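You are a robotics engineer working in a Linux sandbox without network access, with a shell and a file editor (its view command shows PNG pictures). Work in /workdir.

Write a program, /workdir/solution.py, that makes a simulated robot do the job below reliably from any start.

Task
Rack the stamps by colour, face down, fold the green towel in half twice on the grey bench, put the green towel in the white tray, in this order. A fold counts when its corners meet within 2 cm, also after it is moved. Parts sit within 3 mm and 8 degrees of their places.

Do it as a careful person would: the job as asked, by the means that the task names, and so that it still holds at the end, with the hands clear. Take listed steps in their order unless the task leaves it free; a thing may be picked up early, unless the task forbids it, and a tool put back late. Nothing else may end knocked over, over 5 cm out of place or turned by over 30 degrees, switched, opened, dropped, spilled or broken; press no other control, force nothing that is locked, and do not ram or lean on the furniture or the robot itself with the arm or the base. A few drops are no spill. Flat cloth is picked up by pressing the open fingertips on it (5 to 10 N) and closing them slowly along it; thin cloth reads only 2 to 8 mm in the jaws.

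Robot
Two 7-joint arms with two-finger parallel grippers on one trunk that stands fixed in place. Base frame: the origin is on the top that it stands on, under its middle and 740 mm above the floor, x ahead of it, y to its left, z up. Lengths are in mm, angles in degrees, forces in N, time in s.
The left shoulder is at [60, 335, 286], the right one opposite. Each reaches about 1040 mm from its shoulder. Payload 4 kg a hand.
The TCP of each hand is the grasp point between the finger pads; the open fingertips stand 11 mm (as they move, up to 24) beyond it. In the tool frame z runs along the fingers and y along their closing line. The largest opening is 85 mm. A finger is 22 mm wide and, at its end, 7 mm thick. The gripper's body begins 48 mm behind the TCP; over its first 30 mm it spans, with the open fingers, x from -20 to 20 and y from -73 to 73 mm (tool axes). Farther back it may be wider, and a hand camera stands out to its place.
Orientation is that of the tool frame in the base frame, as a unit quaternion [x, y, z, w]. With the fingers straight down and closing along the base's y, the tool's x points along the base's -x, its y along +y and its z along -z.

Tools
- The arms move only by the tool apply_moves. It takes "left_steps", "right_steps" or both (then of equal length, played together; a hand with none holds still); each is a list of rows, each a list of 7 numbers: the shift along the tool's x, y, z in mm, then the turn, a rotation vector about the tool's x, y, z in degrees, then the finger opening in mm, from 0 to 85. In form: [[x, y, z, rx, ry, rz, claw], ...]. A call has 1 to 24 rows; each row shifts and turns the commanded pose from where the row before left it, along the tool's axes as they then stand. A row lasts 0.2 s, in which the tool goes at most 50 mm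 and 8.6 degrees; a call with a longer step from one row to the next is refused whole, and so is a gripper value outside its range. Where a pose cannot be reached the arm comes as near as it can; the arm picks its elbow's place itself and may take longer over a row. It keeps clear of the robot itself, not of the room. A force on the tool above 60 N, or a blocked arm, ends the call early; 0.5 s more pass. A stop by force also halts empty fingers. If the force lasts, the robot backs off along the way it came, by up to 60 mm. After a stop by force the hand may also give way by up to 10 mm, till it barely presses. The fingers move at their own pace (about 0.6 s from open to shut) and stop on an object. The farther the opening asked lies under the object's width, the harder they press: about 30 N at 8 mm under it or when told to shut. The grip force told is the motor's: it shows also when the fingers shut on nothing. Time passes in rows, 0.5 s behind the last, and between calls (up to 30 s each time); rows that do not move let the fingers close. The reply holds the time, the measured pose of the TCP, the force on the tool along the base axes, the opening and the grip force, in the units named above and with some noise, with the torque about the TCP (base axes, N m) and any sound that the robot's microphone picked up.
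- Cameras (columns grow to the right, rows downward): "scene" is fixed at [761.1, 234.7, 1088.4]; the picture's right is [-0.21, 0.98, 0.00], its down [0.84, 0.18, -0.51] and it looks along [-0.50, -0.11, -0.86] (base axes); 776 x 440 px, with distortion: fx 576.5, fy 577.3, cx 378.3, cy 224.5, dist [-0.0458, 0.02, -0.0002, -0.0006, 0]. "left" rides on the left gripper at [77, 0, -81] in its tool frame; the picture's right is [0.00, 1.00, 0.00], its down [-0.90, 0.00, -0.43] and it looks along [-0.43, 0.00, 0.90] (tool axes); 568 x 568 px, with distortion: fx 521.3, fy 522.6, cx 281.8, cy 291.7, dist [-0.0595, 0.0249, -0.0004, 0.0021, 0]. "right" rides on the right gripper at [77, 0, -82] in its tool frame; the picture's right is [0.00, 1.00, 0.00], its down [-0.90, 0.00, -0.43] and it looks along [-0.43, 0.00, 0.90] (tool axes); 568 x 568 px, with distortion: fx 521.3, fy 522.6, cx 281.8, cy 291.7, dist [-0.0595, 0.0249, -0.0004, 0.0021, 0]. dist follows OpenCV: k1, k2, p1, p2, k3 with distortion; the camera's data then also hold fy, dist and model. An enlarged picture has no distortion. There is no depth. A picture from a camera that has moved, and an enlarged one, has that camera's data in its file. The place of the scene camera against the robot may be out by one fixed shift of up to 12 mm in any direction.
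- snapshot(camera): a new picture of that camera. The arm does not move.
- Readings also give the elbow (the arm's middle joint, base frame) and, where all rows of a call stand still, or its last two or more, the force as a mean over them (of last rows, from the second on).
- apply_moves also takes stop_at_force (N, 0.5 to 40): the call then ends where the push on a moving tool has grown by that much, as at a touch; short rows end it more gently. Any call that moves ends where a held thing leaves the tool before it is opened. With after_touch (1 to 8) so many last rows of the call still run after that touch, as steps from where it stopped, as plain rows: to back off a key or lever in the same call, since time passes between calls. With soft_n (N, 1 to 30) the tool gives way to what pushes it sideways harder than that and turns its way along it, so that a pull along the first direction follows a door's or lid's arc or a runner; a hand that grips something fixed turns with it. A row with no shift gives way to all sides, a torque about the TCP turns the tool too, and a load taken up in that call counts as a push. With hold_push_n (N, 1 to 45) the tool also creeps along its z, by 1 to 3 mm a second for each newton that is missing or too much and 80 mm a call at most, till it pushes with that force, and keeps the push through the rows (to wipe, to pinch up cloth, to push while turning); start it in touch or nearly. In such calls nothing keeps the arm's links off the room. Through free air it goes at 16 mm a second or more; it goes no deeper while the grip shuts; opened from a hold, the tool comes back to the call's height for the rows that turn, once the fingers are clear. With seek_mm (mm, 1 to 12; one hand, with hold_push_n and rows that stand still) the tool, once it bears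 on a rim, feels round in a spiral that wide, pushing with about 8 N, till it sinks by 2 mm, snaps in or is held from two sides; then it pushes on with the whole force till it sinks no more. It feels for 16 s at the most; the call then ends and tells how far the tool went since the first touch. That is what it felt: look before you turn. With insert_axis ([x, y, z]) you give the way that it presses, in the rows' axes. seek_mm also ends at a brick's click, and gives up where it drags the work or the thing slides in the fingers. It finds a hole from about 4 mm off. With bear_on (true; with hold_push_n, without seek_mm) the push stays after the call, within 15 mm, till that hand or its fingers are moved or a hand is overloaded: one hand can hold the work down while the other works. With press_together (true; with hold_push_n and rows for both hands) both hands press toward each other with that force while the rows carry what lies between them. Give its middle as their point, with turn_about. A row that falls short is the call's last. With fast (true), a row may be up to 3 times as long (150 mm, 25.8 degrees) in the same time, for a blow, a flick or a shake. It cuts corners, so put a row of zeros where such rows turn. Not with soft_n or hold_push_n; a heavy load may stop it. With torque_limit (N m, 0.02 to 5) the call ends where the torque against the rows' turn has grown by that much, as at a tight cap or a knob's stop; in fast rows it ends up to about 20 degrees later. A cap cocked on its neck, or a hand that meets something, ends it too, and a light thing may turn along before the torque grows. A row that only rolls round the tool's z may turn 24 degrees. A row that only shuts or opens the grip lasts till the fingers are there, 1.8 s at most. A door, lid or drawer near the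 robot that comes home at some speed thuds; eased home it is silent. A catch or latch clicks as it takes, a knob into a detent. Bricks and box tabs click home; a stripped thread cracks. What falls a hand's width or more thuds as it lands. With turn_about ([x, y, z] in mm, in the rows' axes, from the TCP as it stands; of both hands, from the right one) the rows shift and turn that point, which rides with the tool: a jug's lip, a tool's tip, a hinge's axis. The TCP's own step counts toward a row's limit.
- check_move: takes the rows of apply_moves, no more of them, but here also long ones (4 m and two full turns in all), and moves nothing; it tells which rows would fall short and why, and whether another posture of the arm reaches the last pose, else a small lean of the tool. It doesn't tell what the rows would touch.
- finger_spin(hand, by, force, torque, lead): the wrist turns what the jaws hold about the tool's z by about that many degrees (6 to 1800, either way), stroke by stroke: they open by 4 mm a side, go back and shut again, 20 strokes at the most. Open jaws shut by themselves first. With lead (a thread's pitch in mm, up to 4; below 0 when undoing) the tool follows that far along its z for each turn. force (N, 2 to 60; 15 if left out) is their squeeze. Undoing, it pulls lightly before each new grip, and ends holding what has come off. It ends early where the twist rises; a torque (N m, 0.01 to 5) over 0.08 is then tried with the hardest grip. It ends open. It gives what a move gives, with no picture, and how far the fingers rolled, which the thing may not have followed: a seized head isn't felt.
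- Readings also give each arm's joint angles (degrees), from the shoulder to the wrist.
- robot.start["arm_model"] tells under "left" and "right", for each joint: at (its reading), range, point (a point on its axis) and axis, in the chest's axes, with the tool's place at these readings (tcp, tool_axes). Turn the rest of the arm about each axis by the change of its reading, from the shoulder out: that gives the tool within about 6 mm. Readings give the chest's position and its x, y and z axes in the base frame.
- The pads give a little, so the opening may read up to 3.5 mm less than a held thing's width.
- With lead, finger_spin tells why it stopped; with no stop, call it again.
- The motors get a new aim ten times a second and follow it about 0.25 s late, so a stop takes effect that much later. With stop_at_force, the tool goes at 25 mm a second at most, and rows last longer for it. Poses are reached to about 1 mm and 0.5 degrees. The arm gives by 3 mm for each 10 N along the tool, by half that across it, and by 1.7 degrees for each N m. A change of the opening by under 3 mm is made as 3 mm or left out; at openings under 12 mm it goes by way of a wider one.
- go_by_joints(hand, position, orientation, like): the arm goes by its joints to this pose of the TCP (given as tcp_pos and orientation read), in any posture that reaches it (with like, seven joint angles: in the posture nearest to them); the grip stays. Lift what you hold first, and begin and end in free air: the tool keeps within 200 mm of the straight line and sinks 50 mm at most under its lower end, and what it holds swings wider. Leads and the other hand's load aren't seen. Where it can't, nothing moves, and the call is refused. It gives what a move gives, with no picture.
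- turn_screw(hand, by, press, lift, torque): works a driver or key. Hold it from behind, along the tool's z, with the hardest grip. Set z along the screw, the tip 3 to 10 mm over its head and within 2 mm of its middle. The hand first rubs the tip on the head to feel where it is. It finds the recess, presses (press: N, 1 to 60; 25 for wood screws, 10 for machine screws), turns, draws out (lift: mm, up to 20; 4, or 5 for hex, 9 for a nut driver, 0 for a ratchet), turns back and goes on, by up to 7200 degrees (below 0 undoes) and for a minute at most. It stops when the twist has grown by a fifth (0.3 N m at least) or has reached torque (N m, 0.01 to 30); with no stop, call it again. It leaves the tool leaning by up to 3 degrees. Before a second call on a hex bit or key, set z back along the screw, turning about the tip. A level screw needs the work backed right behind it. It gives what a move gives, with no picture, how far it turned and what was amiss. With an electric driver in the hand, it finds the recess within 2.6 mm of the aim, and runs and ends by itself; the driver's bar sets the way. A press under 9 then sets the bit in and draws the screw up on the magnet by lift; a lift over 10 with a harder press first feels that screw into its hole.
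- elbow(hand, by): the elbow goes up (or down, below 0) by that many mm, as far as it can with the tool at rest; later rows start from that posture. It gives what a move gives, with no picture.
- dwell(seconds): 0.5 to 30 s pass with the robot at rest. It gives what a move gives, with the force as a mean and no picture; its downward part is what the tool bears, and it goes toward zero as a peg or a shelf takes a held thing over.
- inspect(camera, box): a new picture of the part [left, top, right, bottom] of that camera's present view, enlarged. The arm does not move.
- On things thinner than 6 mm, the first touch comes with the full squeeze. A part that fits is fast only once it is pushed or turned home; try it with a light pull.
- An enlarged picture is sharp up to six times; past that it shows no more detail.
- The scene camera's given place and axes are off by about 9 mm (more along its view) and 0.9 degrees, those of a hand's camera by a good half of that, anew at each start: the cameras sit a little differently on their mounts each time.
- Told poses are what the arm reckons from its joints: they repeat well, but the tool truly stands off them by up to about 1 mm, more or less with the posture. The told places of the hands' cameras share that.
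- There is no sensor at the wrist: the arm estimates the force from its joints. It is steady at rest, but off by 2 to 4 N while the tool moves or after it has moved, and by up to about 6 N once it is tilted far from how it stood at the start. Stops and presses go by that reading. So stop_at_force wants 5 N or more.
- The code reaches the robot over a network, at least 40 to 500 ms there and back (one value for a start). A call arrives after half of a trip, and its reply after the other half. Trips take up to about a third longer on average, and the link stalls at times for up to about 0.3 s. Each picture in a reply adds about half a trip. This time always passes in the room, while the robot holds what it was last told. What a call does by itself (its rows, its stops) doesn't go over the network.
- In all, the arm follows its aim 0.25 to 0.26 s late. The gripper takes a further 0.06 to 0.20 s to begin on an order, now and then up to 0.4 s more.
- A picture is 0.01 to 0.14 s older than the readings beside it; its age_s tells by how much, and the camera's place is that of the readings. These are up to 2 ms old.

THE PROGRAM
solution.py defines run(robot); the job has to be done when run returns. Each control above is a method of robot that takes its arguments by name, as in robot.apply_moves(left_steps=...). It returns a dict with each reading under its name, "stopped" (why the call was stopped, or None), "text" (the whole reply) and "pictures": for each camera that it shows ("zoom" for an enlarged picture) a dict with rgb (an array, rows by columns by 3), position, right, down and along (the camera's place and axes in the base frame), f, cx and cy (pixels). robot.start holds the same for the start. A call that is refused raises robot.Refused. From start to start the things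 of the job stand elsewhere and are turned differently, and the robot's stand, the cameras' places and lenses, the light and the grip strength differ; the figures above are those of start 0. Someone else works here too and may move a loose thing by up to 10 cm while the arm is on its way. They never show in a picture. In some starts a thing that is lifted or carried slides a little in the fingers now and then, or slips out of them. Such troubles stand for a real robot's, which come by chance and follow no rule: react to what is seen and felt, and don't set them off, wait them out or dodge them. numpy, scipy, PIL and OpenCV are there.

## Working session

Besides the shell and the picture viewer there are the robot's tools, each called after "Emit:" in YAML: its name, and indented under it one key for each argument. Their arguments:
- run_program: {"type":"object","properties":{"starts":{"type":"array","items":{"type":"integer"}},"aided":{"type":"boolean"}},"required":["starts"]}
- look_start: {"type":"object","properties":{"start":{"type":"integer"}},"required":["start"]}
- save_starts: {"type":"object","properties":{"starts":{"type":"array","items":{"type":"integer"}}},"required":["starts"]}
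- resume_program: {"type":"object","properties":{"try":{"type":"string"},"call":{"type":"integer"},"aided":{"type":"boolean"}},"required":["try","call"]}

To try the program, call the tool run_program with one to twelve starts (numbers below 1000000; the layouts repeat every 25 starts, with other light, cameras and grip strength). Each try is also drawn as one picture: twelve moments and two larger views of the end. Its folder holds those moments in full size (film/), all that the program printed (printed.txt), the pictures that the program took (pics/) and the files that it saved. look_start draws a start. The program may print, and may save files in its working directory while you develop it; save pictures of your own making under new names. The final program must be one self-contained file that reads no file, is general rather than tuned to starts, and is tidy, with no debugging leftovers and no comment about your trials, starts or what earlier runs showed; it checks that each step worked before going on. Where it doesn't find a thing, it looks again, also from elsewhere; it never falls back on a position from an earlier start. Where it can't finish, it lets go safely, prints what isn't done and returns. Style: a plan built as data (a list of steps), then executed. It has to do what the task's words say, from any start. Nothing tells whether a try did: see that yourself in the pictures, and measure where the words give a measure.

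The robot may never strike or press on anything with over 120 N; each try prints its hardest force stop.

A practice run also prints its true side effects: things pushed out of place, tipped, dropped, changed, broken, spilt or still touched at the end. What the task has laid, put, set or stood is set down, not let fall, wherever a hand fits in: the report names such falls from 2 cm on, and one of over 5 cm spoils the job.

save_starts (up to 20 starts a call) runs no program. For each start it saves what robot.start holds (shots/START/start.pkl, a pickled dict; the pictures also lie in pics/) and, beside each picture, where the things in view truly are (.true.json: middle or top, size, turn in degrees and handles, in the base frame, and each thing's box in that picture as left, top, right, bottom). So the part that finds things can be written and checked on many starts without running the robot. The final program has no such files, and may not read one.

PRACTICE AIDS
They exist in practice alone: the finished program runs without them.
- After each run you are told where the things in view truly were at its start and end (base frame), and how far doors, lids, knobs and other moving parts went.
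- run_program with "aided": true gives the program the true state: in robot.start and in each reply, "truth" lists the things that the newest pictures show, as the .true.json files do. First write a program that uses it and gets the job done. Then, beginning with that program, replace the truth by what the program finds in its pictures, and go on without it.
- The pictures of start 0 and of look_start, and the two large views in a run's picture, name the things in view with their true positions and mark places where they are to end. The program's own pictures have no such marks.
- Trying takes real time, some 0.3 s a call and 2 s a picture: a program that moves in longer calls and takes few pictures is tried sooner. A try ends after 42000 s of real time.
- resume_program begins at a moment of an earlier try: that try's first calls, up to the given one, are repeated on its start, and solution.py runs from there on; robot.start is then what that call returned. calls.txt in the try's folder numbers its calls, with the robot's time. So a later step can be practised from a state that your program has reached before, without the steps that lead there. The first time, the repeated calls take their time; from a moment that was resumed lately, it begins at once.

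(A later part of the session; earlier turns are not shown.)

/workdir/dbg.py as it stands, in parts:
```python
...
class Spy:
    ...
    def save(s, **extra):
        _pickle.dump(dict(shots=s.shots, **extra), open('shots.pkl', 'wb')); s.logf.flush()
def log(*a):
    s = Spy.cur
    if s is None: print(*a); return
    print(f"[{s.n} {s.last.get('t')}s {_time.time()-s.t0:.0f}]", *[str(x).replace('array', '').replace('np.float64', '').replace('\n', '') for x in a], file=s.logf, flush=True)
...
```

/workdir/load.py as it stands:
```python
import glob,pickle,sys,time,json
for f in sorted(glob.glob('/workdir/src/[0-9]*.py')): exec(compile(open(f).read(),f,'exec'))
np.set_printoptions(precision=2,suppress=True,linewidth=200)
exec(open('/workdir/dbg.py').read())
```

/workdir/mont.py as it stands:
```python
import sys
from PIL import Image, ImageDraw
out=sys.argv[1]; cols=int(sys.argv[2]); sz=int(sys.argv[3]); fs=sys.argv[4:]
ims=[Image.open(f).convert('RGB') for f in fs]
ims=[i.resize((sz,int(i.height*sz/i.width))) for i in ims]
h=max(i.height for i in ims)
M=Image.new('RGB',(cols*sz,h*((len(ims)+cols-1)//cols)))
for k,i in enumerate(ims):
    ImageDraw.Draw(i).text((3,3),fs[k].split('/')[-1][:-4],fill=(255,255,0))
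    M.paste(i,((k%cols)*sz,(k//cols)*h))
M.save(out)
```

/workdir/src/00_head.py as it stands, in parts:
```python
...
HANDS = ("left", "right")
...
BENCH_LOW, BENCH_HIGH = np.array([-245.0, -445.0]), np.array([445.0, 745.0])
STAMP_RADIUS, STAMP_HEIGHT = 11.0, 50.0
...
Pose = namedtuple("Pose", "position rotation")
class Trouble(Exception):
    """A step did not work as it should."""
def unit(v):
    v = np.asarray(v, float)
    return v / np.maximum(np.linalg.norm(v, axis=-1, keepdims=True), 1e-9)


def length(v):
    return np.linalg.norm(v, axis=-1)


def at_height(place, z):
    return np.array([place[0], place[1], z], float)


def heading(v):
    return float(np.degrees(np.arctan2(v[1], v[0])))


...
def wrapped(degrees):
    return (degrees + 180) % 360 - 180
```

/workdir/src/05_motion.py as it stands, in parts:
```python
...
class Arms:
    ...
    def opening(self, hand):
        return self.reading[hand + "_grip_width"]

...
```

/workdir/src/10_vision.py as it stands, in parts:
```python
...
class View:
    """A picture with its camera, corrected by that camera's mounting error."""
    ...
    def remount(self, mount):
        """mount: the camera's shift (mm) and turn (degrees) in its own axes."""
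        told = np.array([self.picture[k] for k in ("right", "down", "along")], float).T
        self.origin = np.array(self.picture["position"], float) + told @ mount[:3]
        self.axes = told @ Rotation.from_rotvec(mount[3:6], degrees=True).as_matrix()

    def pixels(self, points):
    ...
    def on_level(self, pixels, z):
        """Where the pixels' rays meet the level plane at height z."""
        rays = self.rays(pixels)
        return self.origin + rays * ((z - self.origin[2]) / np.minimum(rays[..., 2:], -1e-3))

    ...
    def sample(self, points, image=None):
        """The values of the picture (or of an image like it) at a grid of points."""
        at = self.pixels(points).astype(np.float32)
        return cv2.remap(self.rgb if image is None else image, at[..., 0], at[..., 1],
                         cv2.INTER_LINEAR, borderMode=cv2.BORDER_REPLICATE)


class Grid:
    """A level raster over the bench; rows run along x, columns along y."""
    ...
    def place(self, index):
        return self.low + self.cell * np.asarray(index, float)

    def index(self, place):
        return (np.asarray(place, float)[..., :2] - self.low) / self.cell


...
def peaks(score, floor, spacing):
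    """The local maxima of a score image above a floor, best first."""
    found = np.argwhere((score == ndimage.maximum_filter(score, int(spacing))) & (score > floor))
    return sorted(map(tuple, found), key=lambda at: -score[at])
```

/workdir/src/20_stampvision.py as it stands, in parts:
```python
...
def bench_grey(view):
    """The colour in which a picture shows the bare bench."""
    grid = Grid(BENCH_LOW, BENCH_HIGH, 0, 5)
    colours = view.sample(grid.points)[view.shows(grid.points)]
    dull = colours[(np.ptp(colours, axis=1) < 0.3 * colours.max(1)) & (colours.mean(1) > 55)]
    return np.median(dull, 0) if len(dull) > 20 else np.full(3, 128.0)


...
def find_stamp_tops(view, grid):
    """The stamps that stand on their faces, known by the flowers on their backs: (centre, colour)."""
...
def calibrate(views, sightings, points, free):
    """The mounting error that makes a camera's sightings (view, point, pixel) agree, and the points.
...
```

Emit:
run_program:
  starts: [100,101,103,104,105,106,107,108,110,111,112,114]
  aided: true

```text
start 100: the program ran to its end; ended at 324 s after 192 calls; force stops 0; side effects: none; picture: runs/023_start100/film.png
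truly, at the start (base frame, mm): red clay stamp middle [395.0, -86.0, 25.0], turned 113.0 degrees; orange clay stamp middle [279.0, -161.0, 25.0], turned 35.0 degrees; yellow clay stamp middle [425.0, -265.0, 25.0], turned 19.0 degrees; green clay stamp middle [268.0, -88.0, 25.0], turned 104.0 degrees; blue clay stamp middle [289.0, -46.0, 25.0], turned -169.0 degrees; purple clay stamp middle [270.0, -237.0, 25.0], turned -82.0 degrees; pink clay stamp middle [353.0, -228.0, 25.0], turned -128.0 degrees; white clay stamp middle [188.0, -277.0, 25.0], turned -42.0 degrees; black clay stamp middle [217.0, 8.0, 25.0], turned 40.0 degrees; green towel middle [178.0, 152.0, 19.0], its own corners [[239.0, 262.0, 1.0], [172.0, 189.0, 1.0], [37.0, 133.0, 14.0], [115.0, 54.0, 1.0]], 22% lying open; towel tray top [250.0, 510.0, 4.0], turned 90.0 degrees; white tray middle [250.0, 510.0, 15.0], turned 90.0 degrees
truly, at the end (base frame, mm): red clay stamp middle [96.0, -213.0, 33.0], turned 68.0 degrees; orange clay stamp middle [97.0, -170.0, 33.0], turned 35.0 degrees; yellow clay stamp middle [96.0, -127.0, 33.0], turned 34.0 degrees; green clay stamp middle [140.0, -213.0, 33.0], turned 134.0 degrees; blue clay stamp middle [140.0, -170.0, 33.0], turned -169.0 degrees; purple clay stamp middle [140.0, -125.0, 33.0], turned -82.0 degrees; pink clay stamp middle [184.0, -214.0, 33.0], turned -128.0 degrees; white clay stamp middle [184.0, -170.0, 33.0], turned -41.0 degrees; black clay stamp middle [184.0, -126.0, 33.0], turned 130.0 degrees; green towel middle [178.0, 152.0, 19.0], its own corners [[239.0, 262.0, 1.0], [172.0, 189.0, 1.0], [37.0, 133.0, 14.0], [115.0, 54.0, 1.0]], 22% lying open; grey bench top [100.0, 150.0, 0.0], turned 90.0 degrees; towel tray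 top [250.0, 510.0, 4.0], turned 90.0 degrees; white tray middle [250.0, 510.0, 15.0], turned 90.0 degrees

start 101: the program ran to its end; ended at 311 s after 189 calls; force stops 0; side effects: none; picture: runs/023_start101/film.png
truly, at the start (base frame, mm): red clay stamp middle [403.0, -49.0, 25.0], turned 134.0 degrees; orange clay stamp middle [259.0, -208.0, 25.0], turned 92.0 degrees; yellow clay stamp middle [366.0, 11.0, 25.0], turned 42.0 degrees; green clay stamp middle [241.0, -1.0, 25.0], turned 2.0 degrees; blue clay stamp middle [218.0, -195.0, 25.0], turned 61.0 degrees; purple clay stamp middle [208.0, -254.0, 25.0], turned -117.0 degrees; pink clay stamp middle [372.0, -186.0, 25.0], turned 98.0 degrees; white clay stamp middle [261.0, -287.0, 25.0], turned -95.0 degrees; black clay stamp middle [304.0, -25.0, 25.0], turned -47.0 degrees; green towel middle [219.0, 165.0, 16.0], its own corners [[335.0, 195.0, 1.0], [240.0, 190.0, 1.0], [84.0, 241.0, 1.0], [115.0, 91.0, 1.0]], 25% lying open; grey bench top [100.0, 150.0, 0.0], turned 90.0 degrees; towel tray top [250.0, 510.0, 4.0], turned 90.0 degrees
truly, at the end (base frame, mm): red clay stamp middle [96.0, -213.0, 33.0], turned 89.0 degrees; orange clay stamp middle [96.0, -171.0, 33.0], turned 106.0 degrees; yellow clay stamp middle [97.0, -126.0, 33.0], turned 42.0 degrees; green clay stamp middle [140.0, -213.0, 33.0], turned 122.0 degrees; blue clay stamp middle [140.0, -171.0, 33.0], turned 61.0 degrees; purple clay stamp middle [141.0, -127.0, 33.0], turned -132.0 degrees; pink clay stamp middle [184.0, -213.0, 33.0], turned 98.0 degrees; white clay stamp middle [183.0, -170.0, 33.0], turned -80.0 degrees; black clay stamp middle [184.0, -126.0, 33.0], turned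 43.0 degrees; green towel middle [219.0, 165.0, 16.0], its own corners [[335.0, 195.0, 1.0], [240.0, 190.0, 1.0], [84.0, 241.0, 1.0], [115.0, 91.0, 1.0]], 25% lying open; grey bench top [100.0, 150.0, 0.0], turned 90.0 degrees; towel tray top [250.0, 510.0, 4.0], turned 90.0 degrees; white tray middle [250.0, 510.0, 15.0], turned 90.0 degrees

start 103: the program ran to its end; ended at 336 s after 190 calls; force stops 0; side effects: none; picture: runs/023_start103/film.png
truly, at the start (base frame, mm): red clay stamp middle [371.0, -33.0, 25.0], turned -100.0 degrees; orange clay stamp middle [188.0, -270.0, 25.0], turned -143.0 degrees; yellow clay stamp middle [309.0, -105.0, 25.0], turned -118.0 degrees; green clay stamp middle [246.0, 41.0, 25.0], turned -135.0 degrees; blue clay stamp middle [248.0, -111.0, 25.0], turned 21.0 degrees; purple clay stamp middle [346.0, -204.0, 25.0], turned 56.0 degrees; pink clay stamp middle [338.0, -391.0, 25.0], turned 59.0 degrees; white clay stamp middle [240.0, -380.0, 25.0], turned -108.0 degrees; black clay stamp middle [242.0, -228.0, 25.0], turned -169.0 degrees; green towel middle [134.0, 170.0, 21.0], its own corners [[207.0, 275.0, 1.0], [110.0, 201.0, 2.0], [-6.0, 146.0, 15.0], [120.0, 37.0, 1.0]], 25% lying open; towel tray top [250.0, 510.0, 4.0], turned 90.0 degrees
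truly, at the end (base frame, mm): red clay stamp middle [96.0, -214.0, 33.0], turned -145.0 degrees; orange clay stamp middle [95.0, -170.0, 33.0], turned -128.0 degrees; yellow clay stamp middle [96.0, -125.0, 33.0], turned -133.0 degrees; green clay stamp middle [139.0, -214.0, 33.0], turned -30.0 degrees; blue clay stamp middle [140.0, -171.0, 33.0], turned 36.0 degrees; purple clay stamp middle [141.0, -126.0, 33.0], turned 55.0 degrees; pink clay stamp middle [185.0, -214.0, 33.0], turned -61.0 degrees; white clay stamp middle [184.0, -171.0, 33.0], turned 147.0 degrees; black clay stamp middle [184.0, -125.0, 33.0], turned -168.0 degrees; green towel middle [134.0, 170.0, 21.0], its own corners [[207.0, 275.0, 1.0], [110.0, 201.0, 2.0], [-6.0, 146.0, 15.0], [120.0, 37.0, 1.0]], 25% lying open; grey bench top [100.0, 150.0, 0.0], turned 90.0 degrees; towel tray top [250.0, 510.0, 4.0], turned 90.0 degrees; white tray middle [250.0, 510.0, 15.0], turned 90.0 degrees

start 104: the program ran to its end; ended at 331 s after 198 calls; force stops 0; side effects: none; picture: runs/023_start104/film.png
truly, at the start (base frame, mm): red clay stamp middle [376.0, 11.0, 25.0], turned 13.0 degrees; orange clay stamp middle [278.0, -166.0, 25.0], turned 81.0 degrees; yellow clay stamp middle [414.0, -240.0, 25.0], turned -143.0 degrees; green clay stamp middle [301.0, -48.0, 25.0], turned -25.0 degrees; blue clay stamp middle [180.0, -37.0, 25.0], turned -168.0 degrees; purple clay stamp middle [266.0, -259.0, 25.0], turned -41.0 degrees; pink clay stamp middle [355.0, -328.0, 25.0], turned 160.0 degrees; white clay stamp middle [366.0, -237.0, 25.0], turned 83.0 degrees; black clay stamp middle [362.0, -69.0, 25.0], turned 8.0 degrees; green towel middle [213.0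, 193.0, 18.0], its own corners [[280.0, 289.0, 1.0], [213.0, 219.0, 1.0], [74.0, 160.0, 1.0], [266.0, 92.0, 1.0]], 24% lying open; grey bench top [100.0, 150.0, 0.0], turned 90.0 degrees; towel tray top [250.0, 510.0, 4.0], turned 90.0 degrees
truly, at the end (base frame, mm): red clay stamp middle [96.0, -213.0, 33.0], turned -48.0 degrees; orange clay stamp middle [96.0, -170.0, 33.0], turned 81.0 degrees; yellow clay stamp middle [96.0, -125.0, 33.0], turned -143.0 degrees; green clay stamp middle [140.0, -215.0, 33.0], turned 81.0 degrees; blue clay stamp middle [140.0, -169.0, 33.0], turned -152.0 degrees; purple clay stamp middle [140.0, -126.0, 33.0], turned -56.0 degrees; pink clay stamp middle [184.0, -213.0, 33.0], turned 55.0 degrees; white clay stamp middle [184.0, -169.0, 33.0], turned 99.0 degrees; black clay stamp middle [184.0, -125.0, 33.0], turned 8.0 degrees; green towel middle [213.0, 193.0, 18.0], its own corners [[280.0, 289.0, 1.0], [213.0, 219.0, 1.0], [74.0, 160.0, 1.0], [266.0, 92.0, 1.0]], 24% lying open; grey bench top [100.0, 150.0, 0.0], turned 90.0 degrees; towel tray top [250.0, 510.0, 4.0], turned 90.0 degrees; white tray middle [250.0, 510.0, 15.0], turned 90.0 degrees

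start 105: the program ran to its end; ended at 337 s after 190 calls; force stops 0; side effects: none; picture: runs/023_start105/film.png
truly, at the start (base frame, mm): red clay stamp middle [407.0, -3.0, 25.0], turned 10.0 degrees; orange clay stamp middle [205.0, -285.0, 25.0], turned -101.0 degrees; yellow clay stamp middle [303.0, -49.0, 25.0], turned -159.0 degrees; green clay stamp middle [208.0, -75.0, 25.0], turned -123.0 degrees; blue clay stamp middle [253.0, -256.0, 25.0], turned 63.0 degrees; purple clay stamp middle [272.0, -113.0, 25.0], turned 91.0 degrees; pink clay stamp middle [386.0, -247.0, 25.0], turned 60.0 degrees; white clay stamp middle [287.0, -352.0, 25.0], turned 21.0 degrees; black clay stamp middle [387.0, -99.0, 25.0], turned 131.0 degrees; green towel middle [183.0, 141.0, 22.0], its own corners [[296.0, 192.0, 1.0], [171.0, 183.0, 1.0], [41.0, 182.0, 1.0], [108.0, 52.0, 1.0]], 23% lying open; grey bench top [100.0, 150.0, 0.0], turned 90.0 degrees; towel tray top [250.0, 510.0, 4.0], turned 90.0 degrees
truly, at the end (base frame, mm): red clay stamp middle [96.0, -214.0, 33.0], turned -51.0 degrees; orange clay stamp middle [95.0, -170.0, 33.0], turned -101.0 degrees; yellow clay stamp middle [96.0, -127.0, 33.0], turned -159.0 degrees; green clay stamp middle [140.0, -215.0, 33.0], turned -123.0 degrees; blue clay stamp middle [141.0, -170.0, 33.0], turned -19.0 degrees; purple clay stamp middle [140.0, -125.0, 33.0], turned 76.0 degrees; pink clay stamp middle [185.0, -214.0, 33.0], turned 15.0 degrees; white clay stamp middle [184.0, -171.0, 33.0], turned 49.0 degrees; black clay stamp middle [185.0, -126.0, 33.0], turned 41.0 degrees; green towel middle [183.0, 141.0, 22.0], its own corners [[296.0, 192.0, 1.0], [171.0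, 183.0, 1.0], [41.0, 182.0, 1.0], [108.0, 52.0, 1.0]], 23% lying open; grey bench top [100.0, 150.0, 0.0], turned 90.0 degrees; towel tray top [250.0, 510.0, 4.0], turned 90.0 degrees; white tray middle [250.0, 510.0, 15.0], turned 90.0 degrees

start 106: the program ran to its end; ended at 301 s after 185 calls; force stops 0; side effects: none; picture: runs/023_start106/film.png
truly, at the start (base frame, mm): red clay stamp middle [399.0, -126.0, 25.0], turned 4.0 degrees; orange clay stamp middle [211.0, -328.0, 25.0], turned 97.0 degrees; yellow clay stamp middle [415.0, -191.0, 25.0], turned -132.0 degrees; green clay stamp middle [323.0, -8.0, 25.0], turned 172.0 degrees; blue clay stamp middle [228.0, -150.0, 25.0], turned 124.0 degrees; purple clay stamp middle [245.0, -205.0, 25.0], turned 102.0 degrees; pink clay stamp middle [333.0, -214.0, 25.0], turned 137.0 degrees; white clay stamp middle [242.0, -255.0, 25.0], turned 84.0 degrees; black clay stamp middle [277.0, -149.0, 25.0], turned 72.0 degrees; green towel middle [182.0, 167.0, 20.0], its own corners [[273.0, 261.0, 1.0], [187.0, 207.0, 1.0], [37.0, 146.0, 1.0], [216.0, 10.0, 1.0]], 31% lying open; grey bench top [100.0, 150.0, 0.0], turned 90.0 degrees; towel tray top [250.0, 510.0, 4.0], turned 90.0 degrees
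truly, at the end (base frame, mm): red clay stamp middle [96.0, -213.0, 33.0], turned -26.0 degrees; orange clay stamp middle [96.0, -171.0, 33.0], turned 112.0 degrees; yellow clay stamp middle [96.0, -126.0, 33.0], turned -131.0 degrees; green clay stamp middle [141.0, -214.0, 33.0], turned 173.0 degrees; blue clay stamp middle [140.0, -170.0, 33.0], turned 124.0 degrees; purple clay stamp middle [140.0, -125.0, 33.0], turned 87.0 degrees; pink clay stamp middle [185.0, -214.0, 33.0], turned 122.0 degrees; white clay stamp middle [184.0, -169.0, 33.0], turned 99.0 degrees; black clay stamp middle [184.0, -125.0, 33.0], turned 72.0 degrees; green towel middle [182.0, 167.0, 20.0], its own corners [[273.0, 261.0, 1.0], [187.0, 207.0, 1.0], [37.0, 146.0, 1.0], [216.0, 10.0, 1.0]], 31% lying open; grey bench top [100.0, 150.0, 0.0], turned 90.0 degrees; towel tray top [250.0, 510.0, 4.0], turned 90.0 degrees; white tray middle [250.0, 510.0, 15.0], turned 90.0 degrees

start 107: the program ran to its end; ended at 353 s after 190 calls; force stops 0; side effects: none; picture: runs/023_start107/film.png
truly, at the start (base frame, mm): red clay stamp middle [385.0, -158.0, 25.0], turned -11.0 degrees; orange clay stamp middle [305.0, -275.0, 25.0], turned 25.0 degrees; yellow clay stamp middle [352.0, -202.0, 25.0], turned 179.0 degrees; green clay stamp middle [277.0, 1.0, 25.0], turned -112.0 degrees; blue clay stamp middle [264.0, -126.0, 25.0], turned -81.0 degrees; purple clay stamp middle [222.0, -287.0, 25.0], turned 157.0 degrees; pink clay stamp middle [432.0, -317.0, 25.0], turned 180.0 degrees; white clay stamp middle [364.0, -313.0, 25.0], turned -45.0 degrees; black clay stamp middle [399.0, -104.0, 25.0], turned 91.0 degrees; green towel middle [218.0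, 164.0, 20.0], its own corners [[330.0, 208.0, 1.0], [239.0, 188.0, 1.0], [93.0, 228.0, 1.0], [229.0, 60.0, 1.0]], 25% lying open; towel tray top [250.0, 510.0, 4.0], turned 90.0 degrees
truly, at the end (base frame, mm): red clay stamp middle [95.0, -214.0, 33.0], turned 34.0 degrees; orange clay stamp middle [96.0, -170.0, 33.0], turned 40.0 degrees; yellow clay stamp middle [97.0, -126.0, 33.0], turned 179.0 degrees; green clay stamp middle [140.0, -214.0, 33.0], turned -7.0 degrees; blue clay stamp middle [140.0, -170.0, 33.0], turned -81.0 degrees; purple clay stamp middle [140.0, -127.0, 33.0], turned 142.0 degrees; pink clay stamp middle [184.0, -215.0, 33.0], turned 60.0 degrees; white clay stamp middle [184.0, -171.0, 33.0], turned -30.0 degrees; black clay stamp middle [185.0, -127.0, 33.0], turned 91.0 degrees; green towel middle [218.0, 164.0, 20.0], its own corners [[330.0, 208.0, 1.0], [239.0, 188.0, 1.0], [93.0, 228.0, 1.0], [229.0, 60.0, 1.0]], 25% lying open; grey bench top [100.0, 150.0, 0.0], turned 90.0 degrees; towel tray top [250.0, 510.0, 4.0], turned 90.0 degrees; white tray middle [250.0, 510.0, 15.0], turned 90.0 degrees

start 108: the program ran to its end; ended at 323 s after 199 calls; force stops 0; side effects: none; picture: runs/023_start108/film.png
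truly, at the start (base frame, mm): red clay stamp middle [276.0, 43.0, 25.0], turned 140.0 degrees; orange clay stamp middle [145.0, -313.0, 25.0], turned -144.0 degrees; yellow clay stamp middle [377.0, -142.0, 25.0], turned 73.0 degrees; green clay stamp middle [220.0, -27.0, 25.0], turned -33.0 degrees; blue clay stamp middle [235.0, -145.0, 25.0], turned 164.0 degrees; purple clay stamp middle [294.0, -156.0, 25.0], turned 120.0 degrees; pink clay stamp middle [367.0, -225.0, 25.0], turned -128.0 degrees; white clay stamp middle [249.0, -292.0, 25.0], turned 108.0 degrees; black clay stamp middle [221.0, -74.0, 25.0], turned -73.0 degrees; green towel middle [113.0, 172.0, 20.0], its own corners [[229.0, 218.0, 1.0], [136.0, 203.0, 1.0], [-22.0, 244.0, 1.0], [31.0, 55.0, 1.0]], 28% lying open; towel tray top [250.0, 510.0, 4.0], turned 90.0 degrees; white tray middle [250.0, 510.0, 15.0], turned 90.0 degrees
truly, at the end (base frame, mm): red clay stamp middle [95.0, -214.0, 33.0], turned -160.0 degrees; orange clay stamp middle [96.0, -171.0, 33.0], turned -159.0 degrees; yellow clay stamp middle [96.0, -126.0, 33.0], turned 73.0 degrees; green clay stamp middle [140.0, -214.0, 33.0], turned 71.0 degrees; blue clay stamp middle [140.0, -170.0, 33.0], turned 164.0 degrees; purple clay stamp middle [139.0, -126.0, 33.0], turned 121.0 degrees; pink clay stamp middle [184.0, -214.0, 33.0], turned -127.0 degrees; white clay stamp middle [184.0, -171.0, 33.0], turned 109.0 degrees; black clay stamp middle [184.0, -126.0, 33.0], turned -73.0 degrees; green towel middle [113.0, 172.0, 20.0], its own corners [[229.0, 218.0, 1.0], [136.0, 203.0, 1.0], [-22.0, 244.0, 1.0], [31.0, 55.0, 1.0]], 28% lying open; towel tray top [250.0, 510.0, 4.0], turned 90.0 degrees; white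 tray middle [250.0, 510.0, 15.0], turned 90.0 degrees

start 110: the program ran to its end; ended at 339 s after 189 calls; force stops 0; side effects: none; picture: runs/023_start110/film.png
truly, at the start (base frame, mm): red clay stamp middle [310.0, -48.0, 25.0], turned -168.0 degrees; orange clay stamp middle [193.0, -313.0, 25.0], turned -82.0 degrees; yellow clay stamp middle [378.0, -194.0, 25.0], turned 91.0 degrees; green clay stamp middle [319.0, 44.0, 25.0], turned 88.0 degrees; blue clay stamp middle [249.0, -153.0, 25.0], turned -64.0 degrees; purple clay stamp middle [262.0, -314.0, 25.0], turned -5.0 degrees; pink clay stamp middle [421.0, -192.0, 25.0], turned -44.0 degrees; white clay stamp middle [330.0, -189.0, 25.0], turned 93.0 degrees; black clay stamp middle [388.0, -42.0, 25.0], turned -158.0 degrees; green towel middle [150.0, 173.0, 21.0], its own corners [[242.0, 264.0, 1.0], [156.0, 212.0, 1.0], [1.0, 138.0, 1.0], [200.0, 54.0, 1.0]], 28% lying open; grey bench top [100.0, 150.0, 0.0], turned 90.0 degrees; towel tray top [250.0, 510.0, 4.0], turned 90.0 degrees
truly, at the end (base frame, mm): red clay stamp middle [96.0, -214.0, 33.0], turned -47.0 degrees; orange clay stamp middle [96.0, -171.0, 33.0], turned -81.0 degrees; yellow clay stamp middle [96.0, -127.0, 33.0], turned 76.0 degrees; green clay stamp middle [140.0, -214.0, 33.0], turned 103.0 degrees; blue clay stamp middle [140.0, -170.0, 33.0], turned -64.0 degrees; purple clay stamp middle [139.0, -126.0, 33.0], turned -19.0 degrees; pink clay stamp middle [183.0, -214.0, 33.0], turned -44.0 degrees; white clay stamp middle [183.0, -170.0, 33.0], turned 108.0 degrees; black clay stamp middle [183.0, -126.0, 33.0], turned 111.0 degrees; green towel middle [150.0, 173.0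, 21.0], its own corners [[242.0, 264.0, 1.0], [156.0, 212.0, 1.0], [1.0, 138.0, 1.0], [200.0, 54.0, 1.0]], 28% lying open; grey bench top [100.0, 150.0, 0.0], turned 90.0 degrees; towel tray top [250.0, 510.0, 4.0], turned 90.0 degrees; white tray middle [250.0, 510.0, 15.0], turned 90.0 degrees

start 111: the program ran to its end; ended at 349 s after 191 calls; force stops 0; side effects: none; picture: runs/023_start111/film.png
truly, at the start (base frame, mm): red clay stamp middle [379.0, 22.0, 25.0], turned 39.0 degrees; orange clay stamp middle [219.0, -219.0, 25.0], turned 178.0 degrees; yellow clay stamp middle [418.0, -142.0, 25.0], turned 92.0 degrees; green clay stamp middle [225.0, 56.0, 25.0], turned 176.0 degrees; blue clay stamp middle [243.0, -175.0, 25.0], turned 122.0 degrees; purple clay stamp middle [286.0, -94.0, 25.0], turned 87.0 degrees; pink clay stamp middle [306.0, -178.0, 25.0], turned -109.0 degrees; white clay stamp middle [226.0, -129.0, 25.0], turned -160.0 degrees; black clay stamp middle [272.0, -17.0, 25.0], turned 20.0 degrees; green towel middle [122.0, 140.0, 19.0], its own corners [[227.0, 203.0, 1.0], [135.0, 174.0, 1.0], [-5.0, 187.0, 1.0], [126.0, 10.0, 1.0]], 28% lying open; towel tray top [250.0, 510.0, 4.0], turned 90.0 degrees; white tray middle [250.0, 510.0, 15.0], turned 90.0 degrees
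truly, at the end (base frame, mm): red clay stamp middle [97.0, -214.0, 33.0], turned -21.0 degrees; orange clay stamp middle [96.0, -169.0, 33.0], turned 163.0 degrees; yellow clay stamp middle [96.0, -126.0, 33.0], turned 91.0 degrees; green clay stamp middle [140.0, -214.0, 33.0], turned 176.0 degrees; blue clay stamp middle [140.0, -170.0, 33.0], turned 137.0 degrees; purple clay stamp middle [141.0, -126.0, 33.0], turned 72.0 degrees; pink clay stamp middle [184.0, -213.0, 33.0], turned -124.0 degrees; white clay stamp middle [184.0, -169.0, 33.0], turned -161.0 degrees; black clay stamp middle [185.0, -125.0, 33.0], turned 20.0 degrees; green towel middle [122.0, 140.0, 19.0], its own corners [[227.0, 203.0, 1.0], [135.0, 174.0, 1.0], [-5.0, 187.0, 1.0], [126.0, 10.0, 1.0]], 28% lying open; grey bench top [100.0, 150.0, 0.0], turned 90.0 degrees; towel tray top [250.0, 510.0, 4.0], turned 90.0 degrees; white tray middle [250.0, 510.0, 15.0], turned 90.0 degrees

start 112: the program ran to its end; ended at 306 s after 196 calls; force stops 0; side effects: none; picture: runs/023_start112/film.png
truly, at the start (base frame, mm): red clay stamp middle [382.0, -82.0, 25.0], turned -93.0 degrees; orange clay stamp middle [306.0, -110.0, 25.0], turned -127.0 degrees; yellow clay stamp middle [387.0, -182.0, 25.0], turned -127.0 degrees; green clay stamp middle [255.0, -56.0, 25.0], turned 97.0 degrees; blue clay stamp middle [270.0, -207.0, 25.0], turned 76.0 degrees; purple clay stamp middle [234.0, -294.0, 25.0], turned -47.0 degrees; pink clay stamp middle [344.0, -248.0, 25.0], turned 112.0 degrees; white clay stamp middle [327.0, -166.0, 25.0], turned -27.0 degrees; black clay stamp middle [231.0, -127.0, 25.0], turned -55.0 degrees; green towel middle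 [197.0, 190.0, 22.0], its own corners [[298.0, 252.0, 1.0], [200.0, 219.0, 1.0], [59.0, 237.0, 1.0], [157.0, 43.0, 1.0]], 28% lying open; grey bench top [100.0, 150.0, 0.0], turned 90.0 degrees; towel tray top [250.0, 510.0, 4.0], turned 90.0 degrees
truly, at the end (base frame, mm): red clay stamp middle [95.0, -214.0, 33.0], turned -138.0 degrees; orange clay stamp middle [96.0, -170.0, 33.0], turned -111.0 degrees; yellow clay stamp middle [96.0, -126.0, 33.0], turned -127.0 degrees; green clay stamp middle [140.0, -213.0, 33.0], turned -158.0 degrees; blue clay stamp middle [140.0, -170.0, 33.0], turned 76.0 degrees; purple clay stamp middle [140.0, -127.0, 33.0], turned -47.0 degrees; pink clay stamp middle [185.0, -213.0, 33.0], turned 98.0 degrees; white clay stamp middle [184.0, -170.0, 33.0], turned -27.0 degrees; black clay stamp middle [184.0, -126.0, 33.0], turned -56.0 degrees; green towel middle [197.0, 190.0, 22.0], its own corners [[298.0, 252.0, 1.0], [200.0, 219.0, 1.0], [59.0, 237.0, 1.0], [157.0, 43.0, 1.0]], 28% lying open; grey bench top [100.0, 150.0, 0.0], turned 90.0 degrees; towel tray top [250.0, 510.0, 4.0], turned 90.0 degrees; white tray middle [250.0, 510.0, 15.0], turned 90.0 degrees

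start 114: the program ran to its end; ended at 309 s after 197 calls; force stops 0; side effects: none; picture: runs/023_start114/film.png
truly, at the start (base frame, mm): red clay stamp middle [355.0, -64.0, 25.0], turned -43.0 degrees; orange clay stamp middle [178.0, -294.0, 25.0], turned -168.0 degrees; yellow clay stamp middle [302.0, -68.0, 25.0], turned 75.0 degrees; green clay stamp middle [218.0, -116.0, 25.0], turned 174.0 degrees; blue clay stamp middle [204.0, -60.0, 25.0], turned 80.0 degrees; purple clay stamp middle [341.0, -181.0, 25.0], turned 127.0 degrees; pink clay stamp middle [356.0, -287.0, 25.0], turned -174.0 degrees; white clay stamp middle [231.0, -243.0, 25.0], turned -6.0 degrees; black clay stamp middle [355.0, 6.0, 25.0], turned 54.0 degrees; green towel middle [200.0, 170.0, 17.0], its own corners [[277.0, 265.0, 1.0], [185.0, 202.0, 1.0], [48.0, 164.0, 1.0], [248.0, 22.0, 1.0]], 31% lying open; grey bench top [100.0, 150.0, 0.0], turned 90.0 degrees; towel tray top [250.0, 510.0, 4.0], turned 90.0 degrees
truly, at the end (base frame, mm): red clay stamp middle [95.0, -214.0, 33.0], turned 47.0 degrees; orange clay stamp middle [95.0, -170.0, 33.0], turned -168.0 degrees; yellow clay stamp middle [96.0, -125.0, 33.0], turned 60.0 degrees; green clay stamp middle [139.0, -214.0, 33.0], turned 174.0 degrees; blue clay stamp middle [140.0, -170.0, 33.0], turned 80.0 degrees; purple clay stamp middle [140.0, -125.0, 33.0], turned 127.0 degrees; pink clay stamp middle [184.0, -214.0, 33.0], turned -175.0 degrees; white clay stamp middle [185.0, -170.0, 33.0], turned -3.0 degrees; black clay stamp middle [184.0, -126.0, 33.0], turned 54.0 degrees; green towel middle [200.0, 170.0, 17.0], its own corners [[277.0, 265.0, 1.0], [185.0, 202.0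, 1.0], [48.0, 164.0, 1.0], [248.0, 22.0, 1.0]], 31% lying open; grey bench top [100.0, 150.0, 0.0], turned 90.0 degrees; towel tray top [250.0, 510.0, 4.0], turned 90.0 degrees; white tray middle [250.0, 510.0, 15.0], turned 90.0 degrees
```

```bash
cd /workdir; grep -H "TROUBLE\|seek\|\[ease\]\|\[joints\]\|sound" runs/023_*/log.txt | sed 's/runs.023_start//; s/.log.txt//' | cut -c1-200 | head -40; grep -h "true" runs/023_*/log.txt | python3 -c "
import sys,re,numpy as np
v=np.array([[float(x) for x in re.findall(r'-?\d+\.?\d*(?:e-?\d+)?',l.split('true')[1])] for l in sys.stdin if 'None' not in l and 'e+' not in l]); print(len(v),v.min(0),v.max(0),v.std(0))"; tail -qn1 runs/023_*/log.txt | cut -c1-170
```

```text
104:[44 97.0s 199] seek [  0.02   2.45 -21.55] [ 1.5 -0.8  1.9] t: 97.0left_tcp_pos: [96.0, -168.8, 62.2]left_orientation: [0.927, -0.375, 0.01, 0.013]left_wrist_force: [1.5, -0.8, 1.9]left_mean force
107:[107 207.8s 290] seek [  0.75   1.42 -21.53] [-0.7  2.8  0.1] t: 207.8left_tcp_pos: [141.2, -211.5, 64.9]left_orientation: [0.861, 0.498, -0.078, 0.061]left_wrist_force: [-0.7, 2.8, 0.1]left_mean 
108:[127 210.6s 298] seek [ -0.29   1.61 -22.29] [-0.8  2.2  2.4] t: 210.6left_tcp_pos: [141.1, -212.2, 62.6]left_orientation: [0.865, 0.494, -0.079, 0.046]left_wrist_force: [-0.8, 2.2, 2.4]left_mean 
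108:[177 286.6s 364] seek [  0.6    1.31 -22.41] [0.2 1.5 2.1] t: 286.6left_tcp_pos: [97.8, -213.7, 62.9]left_orientation: [0.987, 0.131, -0.091, 0.012]left_wrist_force: [0.2, 1.5, 2.1]left_mean force
108 [-1.81 -1.54 -2.76  0.   21.5 ] [ 1.98  1.26  1.69  1.   22.1 ] [0.77537859 0.61330918 0.68104079 0.3358955  0.21556979]
[192 323.7s 390] [52.6, 27.0, -5.1, 79.7, -23.7, 76.1, 99.0] [-7.1, 23.2, 12.7, 97.7, -5.6, 59.8, 66.5]
[189 310.4s 378] [51.4, 26.8, -6.6, 79.8, -23.4, 75.8, 98.8] [2.0, 24.0, 25.5, 98.2, -11.6, 60.2, 72.3]
[190 335.3s 398] [51.3, 26.9, -6.9, 79.7, -23.1, 75.8, 98.6] [5.0, 24.6, 30.2, 98.2, -14.0, 60.9, 74.8]
[198 330.5s 399] [52.2, 26.9, -5.3, 79.7, -23.9, 76.4, 99.6] [-0.8, 23.6, 21.8, 98.1, -10.1, 60.2, 71.0]
[190 336.3s 401] [52.4, 26.9, -5.5, 79.6, -23.4, 76.0, 99.0] [-3.9, 24.1, 17.5, 97.1, -8.1, 60.7, 69.0]
[185 300.5s 371] [52.0, 26.9, -5.7, 79.8, -23.7, 76.0, 99.3] [-1.9, 23.4, 20.2, 98.0, -9.0, 60.2, 70.2]
[190 352.3s 410] [51.7, 27.3, -6.5, 79.1, -23.0, 76.3, 98.4] [5.7, 24.6, 30.7, 98.5, -13.9, 60.7, 74.7]
[199 322.3s 389] [51.7, 26.9, -6.5, 79.7, -23.1, 75.8, 98.6] [2.3, 23.8, 26.4, 98.2, -12.2, 60.8, 73.1]
[189 338.9s 406] [51.8, 27.0, -6.2, 79.5, -23.5, 76.1, 98.7] [4.1, 24.2, 29.1, 98.2, -13.3, 60.8, 74.3]
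[191 348.7s 413] [52.0, 26.6, -6.0, 80.2, -23.3, 75.5, 99.1] [-0.2, 24.0, 22.5, 97.7, -10.2, 60.5, 71.0]
[196 306.0s 375] [52.5, 27.1, -5.7, 79.0, -23.2, 76.6, 98.4] [-1.0, 23.8, 21.0, 97.8, -9.4, 60.3, 70.2]
[197 308.8s 377] [52.4, 26.9, -5.3, 79.7, -23.8, 75.8, 99.3] [1.0, 23.9, 24.4, 98.0, -11.0, 60.6, 72.1]
```

```bash
cd /workdir && fs=(); for s in 107 104; do fs+=($(ls runs/023_start$s/pics/*.png | tail -7)); done; python3 mont.py view/a.png 7 270 ${fs[@]}
```

```text
(no output)
```

View /workdir/view/a.png

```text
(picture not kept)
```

```bash
cd /workdir && cat > src/40_towelvision.py <<'EOF'
# ---------------------------------------------------------------- finding the towel, the tray and the bench's edge

CLOTH_LEVEL = 3.0


def greenness(view, grey):
    """For each pixel, how far green outweighs both red and blue, against the bench's grey."""
    logs = np.log((cv2.GaussianBlur(view.rgb, (0, 0), 1.0) / grey * np.mean(grey)) + 4).astype(np.float32)
    return logs[..., 1] - np.maximum(logs[..., 0], logs[..., 2])


class Shape:
    """The outline of the towel on the bench, as one or more pictures from above show it."""

    def __init__(self, views, grey, level=CLOTH_LEVEL):
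        self.grid = Grid((-150, BENCH_LOW[1]), BENCH_HIGH + (130, 0), level, 1.0)
        seen, bare = np.zeros((2, *self.grid.shape), bool)
        for view in views:
            sees = view.sees(self.grid.points)
            seen |= sees
            bare |= sees & (view.sample(self.grid.points, greenness(view, grey)) < 0.12)
        green = ndimage.binary_closing(seen & ~bare, iterations=2)
        labels, _ = ndimage.label(ndimage.binary_opening(green))
        sizes = np.bincount(labels.ravel(), minlength=2)[1:]
        self.mask = ndimage.binary_fill_holes(labels == 1 + sizes.argmax())
        self.points = self.grid.points[self.mask] * (1, 1, 0)
        self.area = len(self.points) * self.grid.cell ** 2
        rim = self.mask & ~ndimage.binary_erosion(self.mask)
        hidden = ndimage.binary_dilation(~seen, iterations=3)
        self.outline = self.grid.points[rim & ~hidden] * (1, 1, 0)
        self.cut = self.grid.points[rim & hidden] * (1, 1, 0)

    def around(self, place, radius):
        """The angle that the cloth fills round a place, and the way into the middle of that cloth."""
        offsets = self.points - at_height(place, 0)
        near = offsets[length(offsets) < radius]
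        return 360 * len(near) * self.grid.cell ** 2 / (np.pi * radius ** 2), unit(near.sum(0))

    def tips(self, radius=30):
        """The points of the outline that stick out, as (place, angle, way in)."""
        size = 2 * int(radius / self.grid.cell) + 1
        disc = cv2.getStructuringElement(cv2.MORPH_ELLIPSE, (size, size)).astype(np.float32)
        free = (1 - cv2.filter2D(self.mask.astype(np.float32), -1, disc / disc.sum())) * self.mask
        places = [at_height(self.grid.points[at], 0) for at in peaks(free, 0.6, size * 0.7)]
        return [(place, *self.around(place, radius)) for place in places
                if length(self.cut - place).min(initial=99) > 15]

    def corner(self, outward, near, reach=60):
        """The place within reach of a point where the cloth sticks out farthest in a direction."""
        points = self.points[length(self.points - at_height(near, 0)) < reach]
        if not len(points):
            raise Trouble("a corner of the towel is not where it should be")
        out = points @ unit(outward)
        return points[out > out.max() - 2].mean(0) + 2 * unit(outward)


def find_front_edge(view):
    """How far ahead the bench ends: the strongest step in colour that runs straight across the picture."""
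    grid = Grid(view.origin - (110, 60, 0), view.origin + (130, 60, 0), 0, 0.5)
    step = ndimage.gaussian_filter(np.log(view.sample(grid.points) + 10), (1.5, 3, 0), order=(1, 0, 0))
    strength = np.median(length(step) * view.sees(grid.points), axis=1)
    return grid.points[strength.argmax(), 0, 0]


def find_tray(view, grey):
    """The middle of the tray and the heading of its long sides, from a pale patch of its size."""
    grid = Grid(BENCH_LOW, BENCH_HIGH + 30, TRAY_HEIGHT, 2.0)
    pale = cv2.GaussianBlur((view.sample(grid.points) / grey).min(2), (0, 0), 0.7) * view.sees(grid.points)
    best, found = 30.0, None
    for level in np.arange(0.7, 2.0, 0.04):
        patches = cv2.morphologyEx((pale > level).astype(np.uint8), cv2.MORPH_CLOSE, np.ones((3, 3)))
        for contour in cv2.findContours(patches, cv2.RETR_LIST, cv2.CHAIN_APPROX_SIMPLE)[0]:
            area = cv2.contourArea(contour) * grid.cell ** 2
            if area < 0.5 * TRAY_SIZE.prod():
                continue
            box = grid.place(cv2.boxPoints(cv2.minAreaRect(contour))[:, ::-1])
            sides = sorted((box[1] - box[0], box[2] - box[1]), key=length, reverse=True)
            misfit = length(length(np.array(sides)) - TRAY_SIZE) + 50 * abs(1 - area / TRAY_SIZE.prod())
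            if misfit < best:
                best, found = misfit, (at_height(box.mean(0), 0), wrapped(2 * heading(sides[0])) / 2)
    return found
EOF
sed -i 's/^RACK_HEIGHT, RACK_PITCH.*/&\nHOLE_DEPTH = 22.0\nTOWEL_WIDTH, TOWEL_LENGTH = 286.0, 390.0\nTRAY_SIZE, TRAY_HEIGHT, TRAY_FLOOR = np.array([280.0, 230.0]), 30.0, 4.0/' src/00_head.py
cat >> load.py <<'EOF'
from PIL import Image, ImageDraw
def shots(run):
    d=pickle.load(open(f'/workdir/runs/{run}/shots.pkl','rb')); out=[]
    for s in d['shots']:
        c=s['cam']; L=s['last']; f=(Pose(np.array(L[c+'_tcp_pos'],float),Rotation.from_quat(L[c+'_orientation'])),L[c+'_grip_width']) if c in HANDS else None
        v=View(s['pic'],d['mount'][c],f); v.cam=c; v.n=s['n']; v.tag=s['tag']; v.last=L; v.truth={t['name']:t for t in s['truth'] or []}; out.append(v)
    return d,out
def draw_shape(sh,views,low,high,marks=(),marks2=(),cell=1.0):
    g=Grid(low,high,3,cell); im=np.zeros(g.shape+(3,))
    for v in views[::-1]: m=v.sees(g.points); im[m]=v.sample(g.points)[m]
    im=Image.fromarray(im.clip(0,255).astype('uint8')); d=ImageDraw.Draw(im)
    for P,c in ((sh.outline,(255,255,0)),(sh.cut,(255,0,255))):
        for p in g.index(P): d.point((p[1],p[0]),fill=c)
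    for M,c in ((marks,(255,0,0)),(marks2,(0,0,255))):
        for p in M: i=g.index(p); d.ellipse([i[1]-3,i[0]-3,i[1]+3,i[0]+3],outline=c,width=2)
    return im
def tile(ims,cols,out='/workdir/view/a.png'):
    w=max(i.width for i in ims); h=max(i.height for i in ims); M=Image.new('RGB',(cols*w,h*((len(ims)+cols-1)//cols)))
    for k,i in enumerate(ims): M.paste(i,((k%cols)*w,(k//cols)*h))
    M.save(out)
EOF
cat > t_a.py <<'EOF'
exec(open('/workdir/load.py').read())
ims=[]
for run in sorted(glob.glob('runs/023_*')):
    d,V=shots(run[5:]); holes=d['holes']; t0=time.time()
    gl=bench_grey(V[-8]); gr=bench_grey(V[-4])
    z=holes[:,2].mean()+STAMP_HEIGHT-HOLE_DEPTH; grid=Grid(holes.min(0)-35,holes.max(0)+35,z,0.5)
    tops=np.array([c for c,_ in find_stamp_tops(V[-8],grid)]); views=V[-4:-1]
    for it in range(2):
        S=[(n,length(tops-c).argmin(),v.pixels(c)) for n,v in enumerate(views) for c,_ in find_stamp_tops(v,grid)]
        if it==0: off=max(length(views[n].on_level(p,z)-tops[k]) for n,k,p in S)
        m,_=calibrate(views,S,tops,False)
    res=np.std([views[n].pixels(tops[k])-p for n,k,p in S])
    V[-1].remount(m); sh=Shape([V[-1]],gr); tips=sh.tips(); C=np.array(V[-1].truth['green towel']['own_corners'])
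    k=min(tips,key=lambda t:length(t[0]-C[0]))
    print(run[-3:],len(tops),len(S),round(off),m,round(res,2),'z',round(z,1),'edge',round(find_front_edge(V[-7]),1),'tray',find_tray(V[-6],gl),(k[0]-C[0])[:2],round(k[1]),round(time.time()-t0,1))
    ims.append(draw_shape(sh,[V[-1]],(-20,-10),(350,310),[t[0] for t in tips],C))
tile(ims,6)
EOF
python3 t_a.py | sed 's/array//g'
```

```text
100 9 26 8 [-5.67 -1.03  6.16  0.07 -0.13  0.3 ] 0.71 z 59.0 edge 449.5 tray (([251., 511.,   0.]), 0.0) [ 4. -1.] 70 6.5
101 9 26 4 [-1.28 -0.19  8.94  0.15  0.44  0.47] 0.24 z 58.3 edge 448.9 tray (([250., 507.,   0.]), 0.0) [ 4. -9.] 85 7.0
103 9 26 6 [ 2.7  -1.49  4.58  0.24 -0.02 -0.51] 0.37 z 57.7 edge 450.1 tray (([250., 504.,   0.]), 0.0) [17. -7.] 95 7.4
104 9 26 3 [ 0.81  1.69 -2.14 -0.08  0.13 -0.39] 0.36 z 58.7 edge 450.1 tray (([251., 511.,   0.]), 0.0) [-6. -1.] 94 7.7
105 9 26 8 [ 4.78  3.81 -2.26 -0.27  0.03 -0.15] 0.21 z 58.1 edge 449.1 tray (([250., 501.,   0.]), 0.0) [  6. -11.] 82 6.6
106 9 26 5 [-0.02  1.74 -0.35  0.5  -0.84  0.05] 0.67 z 57.7 edge 450.2 tray (([251., 512.,   0.]), 0.0) [-8.  4.] 72 7.3
107 9 26 8 [-1.15  2.53 -5.75 -0.48 -0.74  0.45] 0.58 z 58.5 edge 450.0 tray (([250., 504.,   0.]), 0.0) [-27.  13.] 89 7.3
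108 9 26 5 [ 0.26  3.56 -6.03  0.11  0.07  0.32] 0.91 z 57.8 edge 449.9 tray (([251., 511.,   0.]), 0.0) [ 6. -6.] 80 7.4
110 9 26 14 [ 3.27  1.11  9.47  0.44  0.13 -0.69] 0.55 z 58.2 edge 448.2 tray (([249., 510.,   0.]), 0.0) [ 2. -3.] 87 7.1
111 9 26 9 [ 1.09  6.34  4.89  0.38  0.28 -0.83] 0.46 z 57.4 edge 450.5 tray (([251., 504.,   0.]), 0.0) [-1. -3.] 75 8.3
112 9 26 6 [-0.26  4.32  5.46  0.32  0.03  0.07] 0.35 z 58.4 edge 449.1 tray (([250., 503.,   0.]), 0.0) [-2. -2.] 107 6.6
114 9 27 12 [ 7.62 -3.73  2.12  0.1   0.25 -0.18] 0.39 z 58.2 edge 448.2 tray (([250., 501.,   0.]), 0.0) [-4.  0.] 101 7.2
```

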